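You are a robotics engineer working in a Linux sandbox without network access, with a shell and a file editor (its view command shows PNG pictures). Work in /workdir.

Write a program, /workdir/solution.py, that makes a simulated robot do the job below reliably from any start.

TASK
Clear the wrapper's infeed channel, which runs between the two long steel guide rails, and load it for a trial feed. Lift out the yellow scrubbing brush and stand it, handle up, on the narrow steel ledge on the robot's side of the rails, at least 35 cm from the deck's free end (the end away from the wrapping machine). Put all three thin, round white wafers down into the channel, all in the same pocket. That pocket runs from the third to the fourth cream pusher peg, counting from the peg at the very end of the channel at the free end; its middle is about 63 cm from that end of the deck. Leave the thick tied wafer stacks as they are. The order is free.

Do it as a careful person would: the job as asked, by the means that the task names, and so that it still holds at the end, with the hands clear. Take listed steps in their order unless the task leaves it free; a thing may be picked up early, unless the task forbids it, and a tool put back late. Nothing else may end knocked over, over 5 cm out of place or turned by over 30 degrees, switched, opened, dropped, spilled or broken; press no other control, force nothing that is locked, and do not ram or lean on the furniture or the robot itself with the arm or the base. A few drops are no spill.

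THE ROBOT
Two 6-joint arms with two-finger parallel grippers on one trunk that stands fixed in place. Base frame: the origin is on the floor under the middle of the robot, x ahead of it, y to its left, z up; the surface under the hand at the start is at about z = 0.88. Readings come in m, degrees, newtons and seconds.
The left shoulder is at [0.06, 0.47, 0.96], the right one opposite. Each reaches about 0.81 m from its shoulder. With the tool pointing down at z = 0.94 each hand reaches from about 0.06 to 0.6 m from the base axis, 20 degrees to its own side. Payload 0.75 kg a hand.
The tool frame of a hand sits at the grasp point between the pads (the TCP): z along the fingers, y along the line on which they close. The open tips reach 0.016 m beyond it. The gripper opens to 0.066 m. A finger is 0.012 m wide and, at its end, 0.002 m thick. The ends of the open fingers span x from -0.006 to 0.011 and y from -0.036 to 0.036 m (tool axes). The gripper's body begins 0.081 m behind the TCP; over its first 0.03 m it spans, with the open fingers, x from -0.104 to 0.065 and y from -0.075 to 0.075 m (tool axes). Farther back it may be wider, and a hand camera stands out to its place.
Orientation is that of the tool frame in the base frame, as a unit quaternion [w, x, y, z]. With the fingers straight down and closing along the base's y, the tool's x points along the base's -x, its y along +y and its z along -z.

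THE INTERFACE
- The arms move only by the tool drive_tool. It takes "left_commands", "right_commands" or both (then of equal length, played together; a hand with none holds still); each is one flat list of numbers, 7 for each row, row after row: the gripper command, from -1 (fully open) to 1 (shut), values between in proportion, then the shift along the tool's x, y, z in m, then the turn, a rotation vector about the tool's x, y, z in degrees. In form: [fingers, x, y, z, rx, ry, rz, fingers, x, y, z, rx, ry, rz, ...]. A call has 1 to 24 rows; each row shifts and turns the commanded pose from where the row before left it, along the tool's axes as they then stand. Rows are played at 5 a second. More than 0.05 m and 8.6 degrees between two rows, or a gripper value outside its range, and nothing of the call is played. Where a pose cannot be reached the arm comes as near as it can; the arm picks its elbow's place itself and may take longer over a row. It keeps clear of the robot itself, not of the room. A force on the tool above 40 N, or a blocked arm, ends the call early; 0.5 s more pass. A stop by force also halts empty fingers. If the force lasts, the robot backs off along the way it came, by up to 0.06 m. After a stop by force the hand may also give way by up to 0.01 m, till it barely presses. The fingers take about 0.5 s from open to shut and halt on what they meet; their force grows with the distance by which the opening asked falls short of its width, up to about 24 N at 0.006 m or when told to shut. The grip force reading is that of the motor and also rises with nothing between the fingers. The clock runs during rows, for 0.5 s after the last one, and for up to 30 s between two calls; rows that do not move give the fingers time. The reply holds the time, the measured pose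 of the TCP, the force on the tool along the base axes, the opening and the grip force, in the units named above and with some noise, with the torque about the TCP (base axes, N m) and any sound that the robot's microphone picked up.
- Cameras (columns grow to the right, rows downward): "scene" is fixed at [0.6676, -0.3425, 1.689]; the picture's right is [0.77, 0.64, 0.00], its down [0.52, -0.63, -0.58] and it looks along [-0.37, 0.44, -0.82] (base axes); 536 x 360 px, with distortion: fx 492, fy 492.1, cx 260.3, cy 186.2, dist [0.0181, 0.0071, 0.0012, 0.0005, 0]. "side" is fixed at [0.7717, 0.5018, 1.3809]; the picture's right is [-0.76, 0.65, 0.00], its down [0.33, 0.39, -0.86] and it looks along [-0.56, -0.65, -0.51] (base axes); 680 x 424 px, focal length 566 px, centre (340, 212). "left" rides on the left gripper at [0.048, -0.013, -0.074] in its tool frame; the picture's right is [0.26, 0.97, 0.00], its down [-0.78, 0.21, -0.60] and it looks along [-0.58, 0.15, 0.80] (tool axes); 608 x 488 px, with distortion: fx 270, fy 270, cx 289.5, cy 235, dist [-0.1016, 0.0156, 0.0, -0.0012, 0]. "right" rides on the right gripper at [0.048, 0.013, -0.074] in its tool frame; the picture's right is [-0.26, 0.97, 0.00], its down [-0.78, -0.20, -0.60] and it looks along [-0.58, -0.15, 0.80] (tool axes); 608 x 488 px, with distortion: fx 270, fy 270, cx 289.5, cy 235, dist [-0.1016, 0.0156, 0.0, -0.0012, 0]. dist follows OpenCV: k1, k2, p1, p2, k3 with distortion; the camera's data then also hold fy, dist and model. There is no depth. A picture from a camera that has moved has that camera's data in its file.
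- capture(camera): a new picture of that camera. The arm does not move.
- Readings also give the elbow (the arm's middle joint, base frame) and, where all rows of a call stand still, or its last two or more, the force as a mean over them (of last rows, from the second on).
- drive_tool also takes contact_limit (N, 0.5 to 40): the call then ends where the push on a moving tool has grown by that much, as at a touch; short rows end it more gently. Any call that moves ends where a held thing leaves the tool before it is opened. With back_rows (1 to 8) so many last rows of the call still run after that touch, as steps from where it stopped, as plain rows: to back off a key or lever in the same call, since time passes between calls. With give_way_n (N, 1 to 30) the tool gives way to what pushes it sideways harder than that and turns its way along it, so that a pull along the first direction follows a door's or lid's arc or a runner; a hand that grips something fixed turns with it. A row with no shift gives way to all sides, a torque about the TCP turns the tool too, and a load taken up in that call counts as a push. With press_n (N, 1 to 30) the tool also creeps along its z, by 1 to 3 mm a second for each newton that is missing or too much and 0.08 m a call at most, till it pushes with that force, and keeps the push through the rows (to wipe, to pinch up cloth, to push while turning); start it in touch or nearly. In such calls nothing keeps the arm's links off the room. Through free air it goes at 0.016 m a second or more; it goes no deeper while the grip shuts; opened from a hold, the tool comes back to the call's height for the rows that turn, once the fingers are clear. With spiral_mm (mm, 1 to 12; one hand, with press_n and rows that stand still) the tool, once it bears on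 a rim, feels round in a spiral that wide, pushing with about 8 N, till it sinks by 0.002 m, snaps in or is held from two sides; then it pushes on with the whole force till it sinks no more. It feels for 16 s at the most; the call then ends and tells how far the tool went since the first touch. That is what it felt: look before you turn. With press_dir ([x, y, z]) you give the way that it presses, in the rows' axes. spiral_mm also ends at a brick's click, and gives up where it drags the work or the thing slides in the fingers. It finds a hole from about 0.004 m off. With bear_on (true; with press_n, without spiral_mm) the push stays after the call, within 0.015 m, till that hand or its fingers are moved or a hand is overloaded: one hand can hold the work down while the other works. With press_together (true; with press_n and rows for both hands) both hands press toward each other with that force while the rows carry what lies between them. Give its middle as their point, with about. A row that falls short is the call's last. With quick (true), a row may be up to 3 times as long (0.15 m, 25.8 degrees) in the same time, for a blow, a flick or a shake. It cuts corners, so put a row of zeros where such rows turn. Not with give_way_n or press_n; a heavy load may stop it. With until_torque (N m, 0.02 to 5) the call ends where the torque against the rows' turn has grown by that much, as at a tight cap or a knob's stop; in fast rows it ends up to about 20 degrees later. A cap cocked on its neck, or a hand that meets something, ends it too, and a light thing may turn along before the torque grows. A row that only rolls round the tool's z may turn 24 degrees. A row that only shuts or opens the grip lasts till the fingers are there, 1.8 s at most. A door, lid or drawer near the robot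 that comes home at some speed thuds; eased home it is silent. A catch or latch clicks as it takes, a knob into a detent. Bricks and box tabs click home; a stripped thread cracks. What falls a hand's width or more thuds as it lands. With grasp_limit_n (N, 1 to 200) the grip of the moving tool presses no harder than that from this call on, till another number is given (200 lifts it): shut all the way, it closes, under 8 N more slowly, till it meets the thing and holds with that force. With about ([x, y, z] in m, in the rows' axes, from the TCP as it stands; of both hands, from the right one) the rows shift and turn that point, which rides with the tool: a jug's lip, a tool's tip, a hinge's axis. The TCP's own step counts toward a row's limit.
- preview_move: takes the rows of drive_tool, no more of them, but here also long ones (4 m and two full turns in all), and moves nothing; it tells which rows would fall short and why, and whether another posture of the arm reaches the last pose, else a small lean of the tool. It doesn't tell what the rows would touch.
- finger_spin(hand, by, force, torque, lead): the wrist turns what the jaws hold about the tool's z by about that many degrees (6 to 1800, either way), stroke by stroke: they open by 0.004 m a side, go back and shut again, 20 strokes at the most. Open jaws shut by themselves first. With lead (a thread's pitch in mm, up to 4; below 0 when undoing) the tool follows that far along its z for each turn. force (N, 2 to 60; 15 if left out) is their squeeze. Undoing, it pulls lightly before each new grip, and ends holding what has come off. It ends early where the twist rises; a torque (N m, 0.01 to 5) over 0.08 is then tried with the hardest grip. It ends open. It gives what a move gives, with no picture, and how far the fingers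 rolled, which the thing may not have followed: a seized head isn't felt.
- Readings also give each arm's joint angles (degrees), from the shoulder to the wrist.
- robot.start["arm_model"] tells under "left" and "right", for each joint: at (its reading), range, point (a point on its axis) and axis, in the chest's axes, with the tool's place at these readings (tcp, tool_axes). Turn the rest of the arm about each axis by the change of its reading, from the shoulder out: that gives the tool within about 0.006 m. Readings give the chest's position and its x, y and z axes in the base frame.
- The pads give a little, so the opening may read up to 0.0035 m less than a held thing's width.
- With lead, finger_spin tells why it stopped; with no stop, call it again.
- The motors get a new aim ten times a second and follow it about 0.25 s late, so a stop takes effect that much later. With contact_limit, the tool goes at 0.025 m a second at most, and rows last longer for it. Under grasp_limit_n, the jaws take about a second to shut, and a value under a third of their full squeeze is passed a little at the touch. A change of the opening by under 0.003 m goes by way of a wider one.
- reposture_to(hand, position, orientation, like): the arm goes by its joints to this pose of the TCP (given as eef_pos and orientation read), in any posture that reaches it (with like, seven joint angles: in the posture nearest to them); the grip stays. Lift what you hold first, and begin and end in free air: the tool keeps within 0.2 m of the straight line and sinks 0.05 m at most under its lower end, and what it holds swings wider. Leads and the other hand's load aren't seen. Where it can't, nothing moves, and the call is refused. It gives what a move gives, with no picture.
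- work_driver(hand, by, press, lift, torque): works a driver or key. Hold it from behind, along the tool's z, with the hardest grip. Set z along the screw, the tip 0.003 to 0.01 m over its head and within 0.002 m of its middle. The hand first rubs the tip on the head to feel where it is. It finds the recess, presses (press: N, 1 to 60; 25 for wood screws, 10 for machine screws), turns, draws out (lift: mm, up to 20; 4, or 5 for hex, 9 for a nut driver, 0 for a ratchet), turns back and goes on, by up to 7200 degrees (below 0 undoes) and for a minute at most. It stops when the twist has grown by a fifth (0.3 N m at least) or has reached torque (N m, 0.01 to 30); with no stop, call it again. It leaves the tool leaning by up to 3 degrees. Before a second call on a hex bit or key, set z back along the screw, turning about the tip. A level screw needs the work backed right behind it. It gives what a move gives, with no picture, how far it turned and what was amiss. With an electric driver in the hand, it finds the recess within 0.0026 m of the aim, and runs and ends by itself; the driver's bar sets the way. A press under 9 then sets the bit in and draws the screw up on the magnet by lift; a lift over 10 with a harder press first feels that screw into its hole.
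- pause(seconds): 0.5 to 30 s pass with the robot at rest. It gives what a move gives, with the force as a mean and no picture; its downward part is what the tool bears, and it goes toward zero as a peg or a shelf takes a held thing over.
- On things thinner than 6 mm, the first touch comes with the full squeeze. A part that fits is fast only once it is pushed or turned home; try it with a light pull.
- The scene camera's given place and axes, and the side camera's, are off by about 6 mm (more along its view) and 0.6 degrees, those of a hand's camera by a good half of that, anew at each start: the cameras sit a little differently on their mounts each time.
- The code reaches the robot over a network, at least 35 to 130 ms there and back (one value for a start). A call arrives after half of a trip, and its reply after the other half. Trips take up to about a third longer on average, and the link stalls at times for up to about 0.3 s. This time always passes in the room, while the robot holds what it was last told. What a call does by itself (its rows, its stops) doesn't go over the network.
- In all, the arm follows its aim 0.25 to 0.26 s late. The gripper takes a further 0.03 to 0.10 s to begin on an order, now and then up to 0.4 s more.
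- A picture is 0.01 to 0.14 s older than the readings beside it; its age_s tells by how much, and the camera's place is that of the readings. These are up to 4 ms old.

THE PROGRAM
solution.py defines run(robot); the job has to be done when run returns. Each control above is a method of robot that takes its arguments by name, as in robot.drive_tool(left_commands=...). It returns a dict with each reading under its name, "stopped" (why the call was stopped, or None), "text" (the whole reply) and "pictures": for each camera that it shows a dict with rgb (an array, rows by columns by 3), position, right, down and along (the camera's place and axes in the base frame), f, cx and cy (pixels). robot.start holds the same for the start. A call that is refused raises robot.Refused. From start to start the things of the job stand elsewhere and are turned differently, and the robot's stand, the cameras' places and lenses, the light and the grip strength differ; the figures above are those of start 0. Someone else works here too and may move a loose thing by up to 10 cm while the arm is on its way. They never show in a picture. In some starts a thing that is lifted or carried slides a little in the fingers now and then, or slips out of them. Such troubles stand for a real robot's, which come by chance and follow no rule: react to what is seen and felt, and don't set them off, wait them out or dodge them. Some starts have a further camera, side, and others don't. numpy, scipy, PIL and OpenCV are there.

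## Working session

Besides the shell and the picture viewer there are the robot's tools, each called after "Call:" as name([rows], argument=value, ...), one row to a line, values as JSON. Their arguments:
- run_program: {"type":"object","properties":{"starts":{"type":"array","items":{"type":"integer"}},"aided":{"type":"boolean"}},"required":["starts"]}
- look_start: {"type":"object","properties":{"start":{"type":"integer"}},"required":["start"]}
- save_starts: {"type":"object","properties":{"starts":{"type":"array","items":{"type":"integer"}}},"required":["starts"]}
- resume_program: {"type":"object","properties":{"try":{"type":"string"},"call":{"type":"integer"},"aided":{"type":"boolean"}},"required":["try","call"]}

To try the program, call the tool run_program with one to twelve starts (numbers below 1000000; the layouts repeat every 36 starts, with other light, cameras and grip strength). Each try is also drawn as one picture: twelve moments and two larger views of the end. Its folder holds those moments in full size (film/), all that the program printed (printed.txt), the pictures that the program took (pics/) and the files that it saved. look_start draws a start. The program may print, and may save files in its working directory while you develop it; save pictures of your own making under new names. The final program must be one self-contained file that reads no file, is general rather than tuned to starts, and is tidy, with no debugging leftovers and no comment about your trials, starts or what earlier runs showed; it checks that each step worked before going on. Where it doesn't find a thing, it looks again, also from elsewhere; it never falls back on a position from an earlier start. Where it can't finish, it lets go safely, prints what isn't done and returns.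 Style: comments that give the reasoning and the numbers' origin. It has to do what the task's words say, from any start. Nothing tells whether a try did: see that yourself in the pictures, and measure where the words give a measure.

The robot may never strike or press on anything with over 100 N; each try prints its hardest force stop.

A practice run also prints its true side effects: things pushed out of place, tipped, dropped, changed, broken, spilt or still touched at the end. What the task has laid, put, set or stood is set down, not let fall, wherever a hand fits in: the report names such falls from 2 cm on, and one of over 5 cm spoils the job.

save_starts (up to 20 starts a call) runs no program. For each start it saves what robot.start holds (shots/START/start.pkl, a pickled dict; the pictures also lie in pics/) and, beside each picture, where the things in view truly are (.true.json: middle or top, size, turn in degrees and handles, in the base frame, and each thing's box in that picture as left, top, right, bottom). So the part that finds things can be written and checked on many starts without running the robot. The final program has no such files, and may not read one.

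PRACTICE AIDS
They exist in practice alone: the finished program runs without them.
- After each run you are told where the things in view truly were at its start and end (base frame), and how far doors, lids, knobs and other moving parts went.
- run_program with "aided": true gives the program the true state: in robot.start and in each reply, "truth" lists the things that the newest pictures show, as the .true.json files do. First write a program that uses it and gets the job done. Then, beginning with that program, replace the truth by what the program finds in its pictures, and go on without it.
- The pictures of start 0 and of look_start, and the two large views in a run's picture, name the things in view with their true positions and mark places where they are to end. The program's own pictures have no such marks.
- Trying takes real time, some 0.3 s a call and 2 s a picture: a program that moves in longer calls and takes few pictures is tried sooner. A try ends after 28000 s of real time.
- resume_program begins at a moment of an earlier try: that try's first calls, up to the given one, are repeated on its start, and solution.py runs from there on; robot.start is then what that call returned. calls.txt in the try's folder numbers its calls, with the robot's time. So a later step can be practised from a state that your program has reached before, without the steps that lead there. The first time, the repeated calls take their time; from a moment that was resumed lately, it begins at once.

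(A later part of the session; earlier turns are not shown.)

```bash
            path = clear_path(arm, poses, hand_skin(0.05), boxes, 0.008)
            if path is not None:
                return (handle, tool), path[0], path[2:]
        return None

    def choose_brush_move(self):
        """The arm, the place on the ledge and the plan; the wafers in the way there are slid aside first."""
        arms = self.arms if self.brush[0][1] > 0 else self.arms[::-1]
        for y, arm in itertools.product(self.brush_spots(), arms):
            plan = self.plan_brush(arm, y)
            if plan is not None and all(
                    self.slide_to(w, [(self.cx + OUTER_LANE, w[1] + dy) for dy in (0, 0.04, -0.04, 0.09, -0.09)])
                    for w in self.in_brush_way(y)):
                return arm, y, plan
        raise Setback("the brush is out of reach")

    def move_brush(self):
        self.find_brush()
        if self.brush_stands():
            return
        self.search_ledge(3 - self.loaded, sides=1)
        arm, y, ((handle, tool), hover, path) = self.choose_brush_move()
        self.go(arm, hover, grip=-1)
        # It may have been moved meanwhile, so what shows of it from here has to be where it should.
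        match, count = brush_overlap(self.snap(arm), *self.brush)
        self.brush_measured = False
        if match < 0.5 * count:
            raise Setback("the brush is not where it was")
        arm.line(handle - tool[:, 2] * 0.025, step=0.015, grip=grip_for(0.054))
        arm.settle(0.003)
        arm.line(handle, step=0.008)
        arm.settle(0.003)
        arm.set_grip(1, touching=True)
        if not 0.017 < arm.width < 0.03:
            raise Setback("the jaws did not close on the brush's handle")

        p, R = self.brush
        arm.load = (p + BRUSH_BACK @ R.T - handle) @ tool
        try:
            arm.follow(path)
        finally:
            self.brush = at_height(arm.pose()[0], DECK), turn(2, 90)
        if arm.width < 0.012:
            raise Setback("the brush slipped out")
        # To 4 mm past the nominal touch, so that it stands on its bristles before it is let go.
        arm.line(arm.pose(arm.target)[0] - UP * 0.012, step=0.003, touching=True)
        arm.let_go(grip_for(0.054))
        arm.withdraw(self.boxes(brush=False))
        self.find_brush()
        if not self.brush_stands():
            raise Setback("the brush does not stand on the ledge")
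E
cat > src/p8.py <<'E'


# --------------------------------------------------------------------------
# The wafers
# --------------------------------------------------------------------------

PRESS = 0.007           # aiming this far into a wafer presses with 5 to 10 N, as the arm gives about 1 mm a newton
INSET = 0.007           # a wafer ready to be pinched has its centre this far inside the edge
TIP_GAP = 0.007         # the lower fingertip rises this far outside the edge, whose lip it could catch on
PINCH_PITCH = 16        # as level as the finger slide can be brought over the robot's base plate
WAFER_RIM = np.insert(ring(24) * WAFER_R, 1, 0.0, axis=1)      # a pinched wafer's rim, in tool axes
LAY_AHEAD = 0.04        # a wafer is laid this far past the pocket's middle, to keep the fingers off the peg behind


def wafer_hold(arm, heading, pitch):
    """Tool axes that hold a wafer with one finger over it and one under; the arms mirror each other."""
    return frame(aim(heading * arm.side, pitch), UP * arm.side)


class Sliding(Watch):
    """Slides a lying wafer by pressing on it with the shut fingertips."""

    def route_is_free(self, route):
        """Whether a wafer can slide along the route without coming any closer than it is to what is near."""
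        points, level = subdivide(route, 0.01), self.surface(route[0])[0]
        gaps = [np.linalg.norm(points - other, axis=1) - 2 * WAFER_R for other in self.wafers
                if np.linalg.norm(other - route[0]) > 0.04 and self.surface(other)[0] == level]
        for low, high in self.boxes():
            if high[2] > level + 0.005:
                outside = np.maximum(np.maximum(low[:2] - points, points - high[:2]), 0)
                gaps.append(np.linalg.norm(outside, axis=1) - WAFER_R)
        return (all(self.surface(point)[0] == level for point in points)
                and all(gap.min() >= min(0.006, gap[0] - 0.001) for gap in gaps))

    def slide_pose(self, centre, R, height):
        """TCP with the lowest corner of the shut fingertips this high over the wafer.

        They touch it 6 mm from its centre away from the edge, so that it cannot be tipped over the edge.
        """
        corners = np.array([[x, y, TIP] for x in (-0.006, 0.011) for y in (-0.002, 0.002)]) @ R.T
        lowest = corners[:, 2].min()
        weights = np.exp((lowest - corners[:, 2]) / 0.002)
        level, edge = self.surface(centre)
        shift = [0.006 if centre[0] - edge < 0.06 or level == DECK else -0.006, 0]
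        return at_height(centre + shift - weights @ corners[:, :2] / weights.sum(), level + WAFER_T + height - lowest)

    def slide_hover(self, centre, R):
        """TCP above a wafer, drawn aside so that the camera sees all of it past the fingers."""
        return self.on_wafer(centre) - R[:, 2] * 0.045 + UP * 0.037 - R[:, 0] * 0.03

    def plan_slide(self, arm, route):
        """Tool axes for sliding a wafer along the route, and the joints to look at it from."""
        skin, boxes, options = hand_skin(0.0), self.boxes(), []
        for pitch, heading, roll in itertools.product((82, 70, 60, 52), range(-90, 91, 22), (0, 40, -40, 80, -80)):
            R = frame(aim(heading, pitch), aim(heading + 90, 0)) @ turn(2, roll)
            ends = arm.solve_all([(self.slide_hover(point, R), R) for point in (route[0], route[-1])])
            if ends is not None and min(q[4] for q in ends) > 30:
                # In a stretched arm the joints' friction alone reads as nearly the 40 N that stop a move.
                stretch = max(0.0, 65 - min(q[2] for q in ends))
                cost = 0.4 * np.abs(ends[0] - arm.q).max() + 1.5 * (90 - pitch) + 0.3 * abs(ends[0][3]) + 3 * stretch
                options.append((cost, len(options), R))
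        for cost, _, R in sorted(options):
            # The fingertips are checked as if 12 mm higher, since they are meant to touch.
            poses = [(self.slide_hover(route[0], R), R)]
            poses += [(self.slide_pose(point, R, 0.012), R) for point in subdivide(route, 0.03)]
            poses += [(self.slide_hover(route[-1], R), R)]
            path = clear_path(arm, poses, skin, boxes, 0.011)
            if path is not None:
                return cost, R, path[0]
        return None

    def slide_to(self, wafer, goals, arms=None):
        """Slide a wafer to the first goal that it has a free way to; returns its new centre and a view of it."""
        for goal in np.array(goals):
            lanes = [wafer[0], self.cx + OUTER_LANE, self.cx - 0.2, self.cx - 0.155]
            routes = [[wafer, goal]] + [[wafer, np.array([x, wafer[1]]), np.array([x, goal[1]]), goal] for x in lanes]
            for route in filter(self.route_is_free, routes):
                plans = [(arm, plan) for arm in arms or self.arms if (plan := self.plan_slide(arm, route))]
                if plans:
                    # A change of arms has to be worth its time.
                    arm, (_, R, hover) = min(plans, key=lambda o: o[1][0] + 30 * (o[0] is not self.active))
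                    return self.slide(arm, route, R, hover)
        return None

    def slide(self, arm, route, R, hover):
        self.go(arm, hover, grip=1)
        if arm.width > 0.001:
            arm.set_grip(1)
        view = self.snap(arm)
        start, seen_in = self.find_wafer(arm, route[0], view)
        if np.linalg.norm(start - route[0]) > 0.012:
            raise Setback("a wafer has been moved")
        if seen_in is not view:
            self.go(arm, hover, grip=1)
        # A short slide is a correction, meant from wherever the wafer is seen to be.
        short_way = np.linalg.norm(route[-1] - route[0]) < 0.02
        route = [start] + [point + (start - route[0]) * short_way for point in route[1:]]
        arm.line(self.slide_pose(start, R, 0.012), R, step=0.015)
        arm.settle()
        origin = arm.pose()[0] - self.slide_pose(start, R, 0.012)
        self.forget_wafer(start)
        self.wafers.append(route[-1])
        pressed = self.slide_pose(start, R, -PRESS) - at_height(start, 0.0)
        arm.line(at_height(start, 0.0) + pressed, step=0.005, touching=True)
        path = arm.solve_all([(at_height(point, 0.0) + pressed, R) for point in subdivide(route, 0.009)[1:]])
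        if path is None:
            raise Setback("a wafer cannot be slid that far")
        arm.follow(path, touching=True)
        # The soft arm trails by some millimetres; the wafer is where the fingertips are, so that is made up.
        for _ in range(2):
            short = at_height(at_height(route[-1], 0.0) + pressed + origin - arm.pose()[0], 0.0)
            if np.linalg.norm(short) > 0.0012:
                arm.line(arm.pose(arm.target)[0] + 0.8 * short, step=0.003, touching=True)
        # Slacken the sideways pull before lifting, or it would flick the wafer on.
        arm.line(at_height(arm.pose()[0], arm.pose(arm.target)[0][2]), touching=True)
        arm.line(arm.pose()[0] + UP * 0.014, step=0.004, touching=True)
        arm.line(self.slide_hover(route[-1], R))
        return self.find_wafer(arm, route[-1], self.snap(arm))


class WaferWork(Sliding):
    """Brings a wafer to the edge, pinches it there and lays it in the pocket."""

    def __init__(self, robot):
        super().__init__(robot)
        self.loader = self.lay_pose = self.lay_width = None

    def lay_poses(self, arm, heading, pitch, held=TIP + INSET + TIP_GAP):
        """Tool axes, and the TCP over the pocket, down in it, drawn out from under the wafer, and clear.

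        held is how far the wafer's centre lies beyond the TCP.
        """
        R = wafer_hold(arm, heading, pitch)
        ahead = aim(heading * arm.side, 0)
        sine, cosine = np.sin(np.radians(pitch)), np.cos(np.radians(pitch))
        # Falling flat about its leading rim, the wafer's centre comes back toward the near wall.
        # It is led by that much, as far as the far wall allows with 3.5 mm to spare.
        room = WALL - 0.0035 - WAFER_R * np.hypot(ahead[1], ahead[0] * cosine)
        lead = np.clip(room, 0, WAFER_R * (1 - cosine) * ahead[0])
        floor = DECK + WAFER_T * self.loaded
        centre = [self.cx + lead, self.y0 - LAY_AHEAD * arm.side, floor + 0.002 + WAFER_R * sine]
        down = centre - R[:, 2] * held
        slope = aim(-90 * arm.side, pitch + 8)
        over = down + slope * (RAIL_TOP + 0.014 - floor) / slope[2]
        out = down + [0, 0.03 * arm.side, 0.003]
        return R, over, down, out, out - aim(heading * arm.side, 68) * 0.06

    def choose_loader(self):
        """The arm, heading, pitch and opening that let a wafer down lowest.

        The wafer sinks on the lower finger as the jaws open. The more nearly the hand points
        along the channel, the farther that finger can open down between the rails.
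        """
        boxes, options = self.boxes(brush=False), []
        for arm, heading, pitch in itertools.product(self.arms, range(-80, -25, 10), range(42, 61, 3)):
            R, *stages = self.lay_poses(arm, heading, pitch)
            path = arm.solve_all([(p, R) for p in stages])
            if path is None or min(q[2] for q in path) < Q_LOW[2] + 5 or min(q[4] for q in path) < 28:
                continue
            for width in np.arange(OPENING, 0.011, -0.009):
                if all(arm.gap(q, hand_skin(width), boxes) > 0.005 for q in path[1:]):
                    lower_tip = stages[1] + R @ [0, -arm.side * width / 2, TIP]
                    # A nearly straight elbow follows badly, so it counts against a posture.
                    strain = max(0.0, 45 - min(q[2] for q in path)) * 0.0005
                    options.append((lower_tip[2] + strain, len(options), arm, heading, pitch, width))
                    break
        if not options:
            raise Setback("the pocket is out of reach")
        self.loader, *self.lay_pose, self.lay_width = min(options)[2:]

    def pinch_poses(self, centre, inset, heading):
        """Tool axes, how far beyond the TCP the wafer's centre will be, and the TCP at each stage of the pinch."""
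        arm = self.loader
        R = wafer_hold(arm, heading, PINCH_PITCH)
        ahead, upward = aim(heading * arm.side, 0), R[:, 1] * arm.side
        # A turned fingertip reaches nearer to the edge with its corner.
        reach = (inset + TIP_GAP + 0.008 * abs(ahead[1])) / ahead[0]
        tip = at_height(centre, self.surface(centre)[0]) - ahead * reach

        def tcp(lower_tip, width):
            return lower_tip - R[:, 2] * TIP + upward * width / 2

        under = tcp(tip - UP * 0.012, OPENING)
        back = under - ahead * 0.035
        raised = tcp(tip + UP * 0.002, OPENING)
        # Shut, the wafer slopes with the fingers and its far rim is still on the deck.
        shut = tcp(tip + UP * ((WAFER_R + reach) * np.sin(np.radians(PINCH_PITCH)) + 0.001), 0.0)
        return R, TIP + reach, back + UP * 0.085, back, under, raised, shut

    def plan_carry(self, start, heading, held):
        """Joint path from the pinch to over the pocket: low along the ledge, crossing the rail only there."""
        arm, boxes = self.loader, self.boxes()
        lay_heading, lay_pitch = self.lay_pose
        R, over, *_ = self.lay_poses(arm, *self.lay_pose, held)
        end = over + R[:, 2] * held
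        first = start + wafer_hold(arm, heading, PINCH_PITCH)[:, 2] * held
        floor = self.surface(first)[0]
        high = end[2] - WAFER_R * np.sin(np.radians(lay_pitch))
        skin = np.vstack([hand_skin(WAFER_T), WAFER_RIM + [0, 0, held]])
        levels = (floor + 0.022, max(floor + 0.022, high), DECK + BRUSH_TOP + 0.02)
        lanes = self.cx + np.array([-0.19, -0.245]) if floor == DECK else [first[0] + 0.015]
        for level, lane, share in itertools.product(levels, lanes, (1.0, 0.6, 0.2)):
            # Each key is x, y and lowest z of the wafer, the tool's heading and its pitch.
            middle = heading + (lay_heading - heading) * share
            keys = [[*first[:2], floor + 0.001, heading, PINCH_PITCH],
                    [first[0] + 0.01, first[1], floor + 0.02, heading, 26],
                    [lane, first[1], level, heading, lay_pitch],
                    [lane, end[1], level, middle, lay_pitch],
                    [lane + 0.02, end[1], max(level, high), middle, lay_pitch],
                    [end[0], end[1], max(level, high), lay_heading, lay_pitch],
                    [end[0], end[1], high, lay_heading, lay_pitch]]
            scale = np.array([1, 1, 1, 0.003, 0.003])      # 6 degrees count as one step of 18 mm
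            steps = subdivide(np.array(keys) * scale, 0.018)[1:] / scale
            # Where the tool swings past the line of the forearm, it has to dip to keep the wrist bent.
            swing = np.sin(np.pi * np.clip((steps[:, 3] - heading) / (lay_heading - heading), 0, 1))
            for dip in (0, 12, 24):
                poses = []
                for (x, y, z, h, pitch), bend in zip(steps, swing):
                    R = wafer_hold(arm, h, pitch + dip * bend)
                    poses.append((np.array([x, y, z - WAFER_R * R[2, 2]]) - R[:, 2] * held, R))
                path = arm.solve_all(poses)
                if (path is not None and min(q[4] for q in path) > 22
                        and all(arm.gap(q, skin, boxes) > 0.008 for q in path[2:])):
                    return path
        return None

    def plan_pinch(self, centre, inset, headings=(0, -12, 12, -24)):
        """The heading in which the loader can pinch a wafer here, and its way to the pocket; or None."""
        for heading in headings:
            R, held, *stages = self.pinch_poses(centre, inset, heading)
            # The fingers are meant to come close here; the rest of the hand is checked.
            if clear_path(self.loader, [(p, R) for p in stages], BODY, self.boxes(), 0.006):
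                path = self.plan_carry(stages[-1], heading, held)
                if path is not None:
                    return heading, path
        return None

    def pinch_places(self, wafer):
        """Places on the edge, nearest first, about which the loader can pinch a wafer squarely."""
        x = self.surface(wafer)[1] + INSET
        # Not far out on the other arm's side, where the loader is at full stretch.
        ys = np.arange(-0.04, 0.27, 0.02) * self.loader.side
        for y in sorted(ys, key=lambda y: abs(y - wafer[1]) + 0.3 * abs(y - self.y0)):
            if all(self.plan_pinch(np.array([x, y + dy]), INSET, [0]) for dy in (-0.012, 0.012)):
                yield np.array([x, y])

    def inset(self, centre, view):
        """How far inside the edge a wafer's centre lies, by the deck's edge beside it where that shows."""
        level, edge = self.surface(centre)
        if level == DECK:
            points = find_line(view, self.cx, EDGE, 0.006, centre[1] + np.array([-0.09, -0.06, 0.06, 0.09]))
            edge = np.median(points[:, 0]) if len(points) > 1 else edge
        return centre[0] - edge

    def bring_to_edge(self):
        """Slide the handiest wafer to the edge, within the loader's reach; returns its centre and inset."""
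        arm = self.loader
        for wafer in sorted(self.wafers, key=lambda w: -w[1] * arm.side * (w[1] * arm.side < 0.25) + 0.3 * w[0]):
            place = next(self.pinch_places(wafer), None)
            if place is not None and np.linalg.norm(wafer - place) < 0.02:
                break
            # A long slide may end some millimetres off, so it stops short of the brink.
            result = self.slide_to(wafer, [goal + [0.004, 0] for goal in itertools.islice(self.pinch_places(wafer), 9)])
            if result is not None:
                wafer = result[0]
                break
        else:
            raise Setback("no wafer has a free way to the edge")
        # The hand will pass close by the brush, which someone may have moved.
        if min(abs(self.brush[0][1] - y) for y in (wafer[1], self.y0)) < 0.4:
            self.find_brush()
        centre, view = self.find_wafer(arm, wafer)
        for _ in range(5):
            inset = self.inset(centre, view)
            if abs(inset - INSET) < 0.004:
                return centre, inset
            result = self.slide_to(centre, [centre + [INSET - inset, 0]], [arm])
            if result is None:
                break
            centre, view = result
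        raise Setback("a wafer could not be brought to the edge")

    def pinch(self, centre, inset):
        """Take the wafer by its overhang; returns how far beyond the TCP it is held, and its way to the pocket."""
        arm = self.loader
        plan = self.plan_pinch(centre, inset)
        if plan is None:
            raise Setback("the wafer cannot be pinched where it lies")
        heading, path = plan
        R, held, above, back, under, raised, shut = self.pinch_poses(centre, inset, heading)
        self.go(arm, arm.solve(above, R), grip=-1)
        arm.line(back)
        arm.settle(0.003)
        arm.line(under, step=0.008)
        arm.settle()
        # Rise to the wafer with open jaws first: caught under the deck's lip, the hand will not follow.
        arm.line(raised, step=0.004, touching=True)
        if arm.pose()[0][2] < raised[2] - 0.006:
            arm.line(back, step=0.008, touching=True)
            raise Setback("the lower finger met the edge")
        arm.line(shut, step=0.004, grip=1, rest=3, touching=True)
        self.forget_wafer(centre)
        if not 0.0012 < arm.width < 0.008:
            raise Setback("the jaws did not close on the wafer")
        arm.load = WAFER_RIM + [0, 0, held]
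        return held, path

    def lay(self, held):
        """From over the pocket, let the wafer down into it."""
        arm = self.loader
        R, over, down, out, clear = self.lay_poses(arm, *self.lay_pose, held)
        arm.line(over + (down - over) * 0.25, step=0.007)
        arm.settle(0.004)
        arm.line(down, step=0.007, touching=True)
        if arm.width < 0.0012:
            raise Setback("the wafer slipped out")
        # The wafer sinks on the lower finger, which then slides out from under it.
        arm.let_go(grip_for(self.lay_width))
        arm.line(out, step=0.003, touching=True)
        arm.line(clear, step=0.012)

    def load_wafer(self):
        """Bring one wafer into the pocket."""
        if not self.wafers:
            self.search_ledge(3 - self.loaded)
        if not self.wafers:
            raise Setback("no further wafer was found")
        if self.loader is None:
            self.choose_loader()
        arm = self.loader
        held, path = self.pinch(*self.bring_to_edge())
        try:
            arm.follow(path)
            self.lay(held)
        except Setback as setback:
            print("Setback:", setback)
            self.recover()
        self.account_for(arm.parted_at)

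    def account_for(self, place):
        """Find out where the wafer that left the hand at this place has come to lie."""
        tried = []
        while place[0] - self.cx < -0.02 and len(self.wafers) + self.loaded < 3 and len(tried) < 3:
            tried.append(self.look_with_either(at_height(place, DECK), distance=0.26, unlike=tried))
            self.note_wafers(tried[-1])
        if len(self.wafers) + self.loaded < 3 and place[0] - self.cx > RAIL_FOOT - 0.02:
            if self.find_in_pocket(self.loaded + 1) is None:
                print("not flat")
            self.loaded += len(self.wafers) + self.loaded < 3
E
cat > src/p9.py <<'E'


# --------------------------------------------------------------------------
# The job
# --------------------------------------------------------------------------

class Job(BrushWork, WaferWork):
    """The steps in their order. Each checks its own result and raises Setback if it is not as meant."""

    def recover(self):
        """Get the working hand up and free; what it still holds is first lowered till it is borne."""
        arm = self.active
        if arm is None:
            return
        if arm.load is not None and arm.width > 0.0012:
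            boxes = self.boxes(brush=arm.width < 0.012)
            try:
                arm.lower(boxes)
            except Setback as setback:
                print("Setback:", setback)
        if arm.grip > 0 and arm.width > 0.0012:
            arm.let_go(grip_for(min(arm.width + 0.024, OPENING)))
        elif arm.load is not None:
            arm.let_go(1)
        arm.withdraw(self.boxes(brush=False))

    def attempt(self, step, tries):
        """Do a step, taking it up again after a setback; returns whether it went through."""
        for tried in range(tries + 1):
            try:
                if tried:
                    self.recover()
                if tried < tries:
                    step()
                    return True
            except Setback as setback:
                print("Setback:", setback)
        return False

    def pocket_is_clear(self):
        """Whether the brush is known to be out of the channel and off the rails."""
        return self.brush_measured and self.brush[0][0] - self.cx < RAIL_FOOT

    def review(self):
        """Look over the finished work: a wafer that still lies outside is not in the pocket."""
        self.search_ledge(1, sides=1)
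        self.loaded = min(self.loaded, 3 - len(self.wafers))
        self.find_brush()

    def left_to_do(self):
        left = [] if self.brush_stands() else ["the brush does not stand on the ledge"]
        return left + ([] if self.loaded == 3 else [f"{3 - self.loaded} of the wafers are not in the pocket"])


def run(robot):
    job = Job(robot)
    if job.attempt(job.survey, 3):
        for _ in range(3):
            if not job.brush_stands():
                job.attempt(job.move_brush, 4)
            for _ in range(6):
                if job.loaded == 3 or not job.pocket_is_clear() or not job.attempt(job.load_wafer, 4):
                    break
            if job.attempt(job.review, 2) and not job.left_to_do():
                break
    job.attempt(job.park, 3)
    left = job.left_to_do()
    print("Not done: " + "; ".join(left) + "." if left else "Done.")
E
python3 - <<'E'
s=open('/workdir/src/p2.py').read()
s=s.replace('''    def withdraw(self''','''    def let_go(self, grip):
        """Open slowly, so that what is held settles rather than drops; and note where that was."""
        if self.load is not None:
            p, R = self.pose()
            self.parted_at, self.load = p + R @ self.load.mean(axis=0), None
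        self.set_grip(grip, touching=True, rows=8)

    def lower(self, boxes):
        """Go straight down till the load, or else the hand, meets what is beneath."""
        p, R = self.pose(self.target)
        points, drop = p + np.vstack([hand_skin(self.width), self.load]) @ R.T, 0.0
        while drop < 0.12 and box_gap(points - UP * drop, boxes) > 0:
            drop += 0.003
        self.line(p - UP * drop, step=0.005, touching=True)

    def withdraw(self''')
s=s.replace("# points on the thing in hand, in tool axes\n","# points on the thing in hand, in tool axes\n        self.parted_at = None       # where the last such thing left the hand\n")
open('/workdir/src/p2.py','w').write(s)
s=open('/workdir/src/p6.py').read()
s=s.replace("        self.brush = None           #","        self.loaded = 0             # how many are in the pocket\n        self.brush = None           #")
open('/workdir/src/p6.py','w').write(s)
t=open('/workdir/dev/t9.py').read()
t=t.replace("J.brush=(np.r_[B","J.brush_measured=True; J.brush=(np.r_[B")
a=t.index("    ys=np.arange")
t=t[:a]+"    ys=np.arange(-0.24,0.25,0.03); print(''.join('0' if J.plan_pinch(np.array([J.cx+S.EDGE+S.INSET,y]),S.INSET,[0]) else '.' for y in ys),''.join('0' if J.plan_pinch(np.array([J.cx+S.RAIL_FOOT+S.INSET,J.y0+y]),S.INSET) else '.' for y in np.arange(-0.09,0.1,0.03)),'%.1f %.1fs'%(t1-t,time.time()-t1))\n"
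open('/workdir/dev/t9.py','w').write(t)
d=open('/workdir/dev/dbg.py').read()
d=d.replace("lay put_down check_pocket check_all","lay review account_for").replace("'find_wafer inset'","'find_wafer inset find_in_pocket'")
open('/workdir/dev/dbg.py','w').write(d)
E
dev/mk.sh; (python3 dev/t9.py 0 1 2 3 5 6 8 12 13 14 > /tmp/a.txt &  python3 dev/t9.py 15 17 20 23 25 29 32 34 >/tmp/b.txt; wait); cat /tmp/a.txt /tmp/b.txt
```

```text
0 0.55 0.03 l Y 0.27 block 0 [ 0.16 -0.66 -0.73] l [-80, 48] w48 tip23 .....000000000000 0000000 0.3 0.7s
1 0.60 0.08 l Y 0.29 block 0 [ 0.31 -0.64 -0.71] l [-80, 45] w30 tip27 .....000000000000 0000000 0.2 0.6s
2 0.55 -0.02 l Y 0.43 block 0 [ 0.26 -0.76 -0.59] r [-80, 48] w48 tip23 000000000000..... 0000000 0.9 0.6s
3 0.65 0.23 l Y 0.27 block 0 [ 0.56 -0.   -0.83] l [-50, 57] w39 tip34 ......00000000000 0000000 0.2 0.6s
5 0.65 -0.17 r Y -0.17 block 1 [ 0.55  0.2  -0.81] r [-50, 54] w30 tip34 00000000000...... 0000000 0.4 0.7s
6 0.55 -0.07 r Y -0.17 block 1 [ 0.    0.67 -0.74] r [-80, 51] w57 tip23 000000000000..... 0000000 0.7 1.2s
8 0.55 -0.07 r Y 0.25 block 1 [ 0.13  0.78 -0.61] r [-80, 51] w57 tip23 000000000000..... 0000000 1.0 0.6s
12 0.60 -0.12 r Y -0.17 block 1 [ 0.56 -0.   -0.83] r [-80, 48] w48 tip23 000000000000..... 0000000 0.8 0.9s
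13 0.60 -0.22 r Y -0.17 block 0 [ 0.2   0.25 -0.95] r [-80, 54] w66 tip23 00000000000...... 0000000 0.4 0.8s
14 0.55 0.03 l Y 0.43 block 0 [ 0.16 -0.66 -0.73] l [-80, 48] w48 tip23 .....000000000000 0000000 0.3 0.6s
15 0.55 0.13 l Y 0.27 block 0 [ 0.2  -0.25 -0.95] l [-80, 51] w57 tip23 .....000000000000 0000000 0.2 0.5s
17 0.55 0.23 l Y 0.27 block 0 [-0.   -0.26 -0.97] l [-80, 57] w66 tip26 .....000000000000 0000000 0.1 0.6s
20 0.60 -0.07 r Y -0.17 block 0 [ 0.13  0.78 -0.61] r [-80, 45] w30 tip27 000000000000..... 0000000 0.4 0.8s
23 0.60 0.18 l Y 0.27 block 0 [ 0.18 -0.49 -0.85] l [-80, 51] w57 tip23 .....000000000000 0000000 0.2 0.6s
25 0.55 -0.17 r Y -0.17 block 1 [ 0.21 -0.   -0.98] r [-80, 54] w66 tip23 000000000000..... 0000000 0.7 0.7s
29 0.55 -0.17 r Y 0.35 block 0 [ 0.01  0.79 -0.61] r [-80, 54] w66 tip23 000000000000..... 0000000 0.9 0.6s
32 0.65 0.13 l Y 0.27 block 0 [ 0.5  -0.43 -0.75] l [-60, 48] w11 tip35 ......00000000000 0000000 0.2 0.6s
34 0.70 0.28 l Y 0.27 block 0 [ 0.55 -0.22 -0.81] l [-40, 51] w11 tip37 .......0000000000 0000000 0.1 0.8s
```

```bash
cd /workdir; ls; ls src dev; wc -l src/*.py; cat dev/mk.sh; cat dev/dbg.py
```

```text
dev
pics
runs
shots
solution.py
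src
src_v1
start0
dev:
cal.py
calls.py
cals.pkl
dbg.py
e1.py
e2.py
e3.py
e4.py
e5.py
fake.py
geo.py
held.py
kin.py
lag.py
lag2.py
lib0.py
lib1.py
lib2.py
mk.sh
mont.py
off.py
offs.json
ov.py
prof.py
s1.py
show.sh
summ.py
t1.py
t10.py
t11.py
t12.py
t2.py
t3.py
t4.py
t5.py
t6.py
t7.py
t8.py
t9.py
tile.py
tips.py
v.py

src:
p1.py
p2.py
p3.py
p4.py
p5.py
p6.py
p7.py
p8.py
p9.py
  222 src/p1.py
  206 src/p2.py
  151 src/p3.py
  232 src/p4.py
   67 src/p5.py
  244 src/p6.py
  131 src/p7.py
  349 src/p8.py
   68 src/p9.py
 1670 total
#!/bin/bash
cd /workdir; cat src/p[1-9].py > solution.py; [ "$1" = final ] || cat dev/dbg.py >> solution.py; python3 -c "import ast;ast.parse(open('solution.py').read())"


# ======== dev only ========
import functools as _ft, pickle as _pk, time as _tm, traceback as _tb
np.set_printoptions(precision=4, suppress=True, linewidth=200)
_G = dict(depth=0, clock=0.0, n=0, job=None, views=[])
def _fmt(v):
    if isinstance(v, Arm): return v.name
    if isinstance(v, View): return 'V%d' % getattr(v, 'n', -1)
    if isinstance(v, np.ndarray): return str(v) if v.size <= 6 else '<%s>' % (v.shape,)
    if isinstance(v, (list, tuple)): return '[' + ','.join(map(_fmt, v)) + ']' if len(v) <= 4 else '[%d]' % len(v)
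    if isinstance(v, float): return '%.4f' % v
    return str(v)
def _trace(cls, name, enter=True):
    f = getattr(cls, name, None)
    if f is None: return
    @_ft.wraps(f)
    def g(self, *a, **k):
        _G['job'] = self
        if enter: print('%6.1f #%d' % (_G['clock'], _G['n']), ' ' * _G['depth'] + '>' + name, *map(_fmt, a))
        _G['depth'] += 1
        try: r = f(self, *a, **k)
        finally: _G['depth'] -= 1
        if r is not None or not enter: print('%6.1f #%d' % (_G['clock'], _G['n']), ' ' * _G['depth'] + '<' + name, _fmt(r))
        if name == 'survey':
            print('cx y0', self.cx, self.y0, 'wafers', _fmt(self.wafers)); [print(a.name, a.cal.round(3)) for a in self.arms]
            _pk.dump(([a.cal for a in self.arms], self.cx, self.y0, self.wafers), open('state.pkl', 'wb'))
        if name == 'find_brush': print('   brush', self.brush[0], self.brush[1][:, 0], self.brush[1][:, 2])
        return r
    setattr(cls, name, g)
for _n in 'survey move_brush find_brush slide bring_to_edge pinch load_wafer recover search_ledge lay review account_for'.split(): _trace(Job, _n)
for _n in 'find_wafer inset find_in_pocket'.split(): _trace(Job, _n, False)
class _Spy:
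    def __init__(s, robot): s.r = robot; s.start = robot.start; s.Refused = robot.Refused; s.log = []; s.last = {}
    def truth(s, r):
        for t in r.get('truth') or []:
            if t['name'] in ('single sago wafer', 'scrubbing brush') and 'centre' in t:
                key = (t['name'], tuple(np.round(t['centre'], 3)))
                if key not in s.last: s.last[key] = 1; print('        TRUE', t['name'][-5:], np.array(t['centre']), 'tilt', t.get('tilt'), 'yaw', t.get('yaw'))
    def drive_tool(s, **k):
        r = s.r.drive_tool(**k); _G['n'] += 1; _G['clock'] = r['clock']; s.truth(r)
        s.log.append((_G['n'], k, {a: b for a, b in r.items() if a not in ('pictures',)}))
        if r['stopped']: print('   STOP #%d' % _G['n'], r['stopped'])
        if 'sound' in r and r['sound']: print('   SOUND #%d' % _G['n'], r['sound'])
        return r
    def capture(s, **k):
        r = s.r.capture(**k); _G['n'] += 1; s.truth(r); _G['pic'] = r['pictures'][k['camera']]; return r
_init = View.__init__
def _vinit(self, picture, arm=None):
    _init(self, picture, arm); self.n = _G['n']
    _G['views'].append(dict(n=self.n, pic=picture, arm=arm and arm.name, width=arm and arm.width, level=arm and arm.white_level))
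View.__init__ = _vinit
_run = run
def run(robot):
    spy = _Spy(robot)
    try: _run(spy)
    except Exception: print(_tb.format_exc())
    finally:
        _pk.dump((robot.start, _G['views'], spy.log), open('log.pkl', 'wb')); print('end %.0f s, %d calls' % (_G['clock'], _G['n']) + ' ' * 2100 + '.')
```

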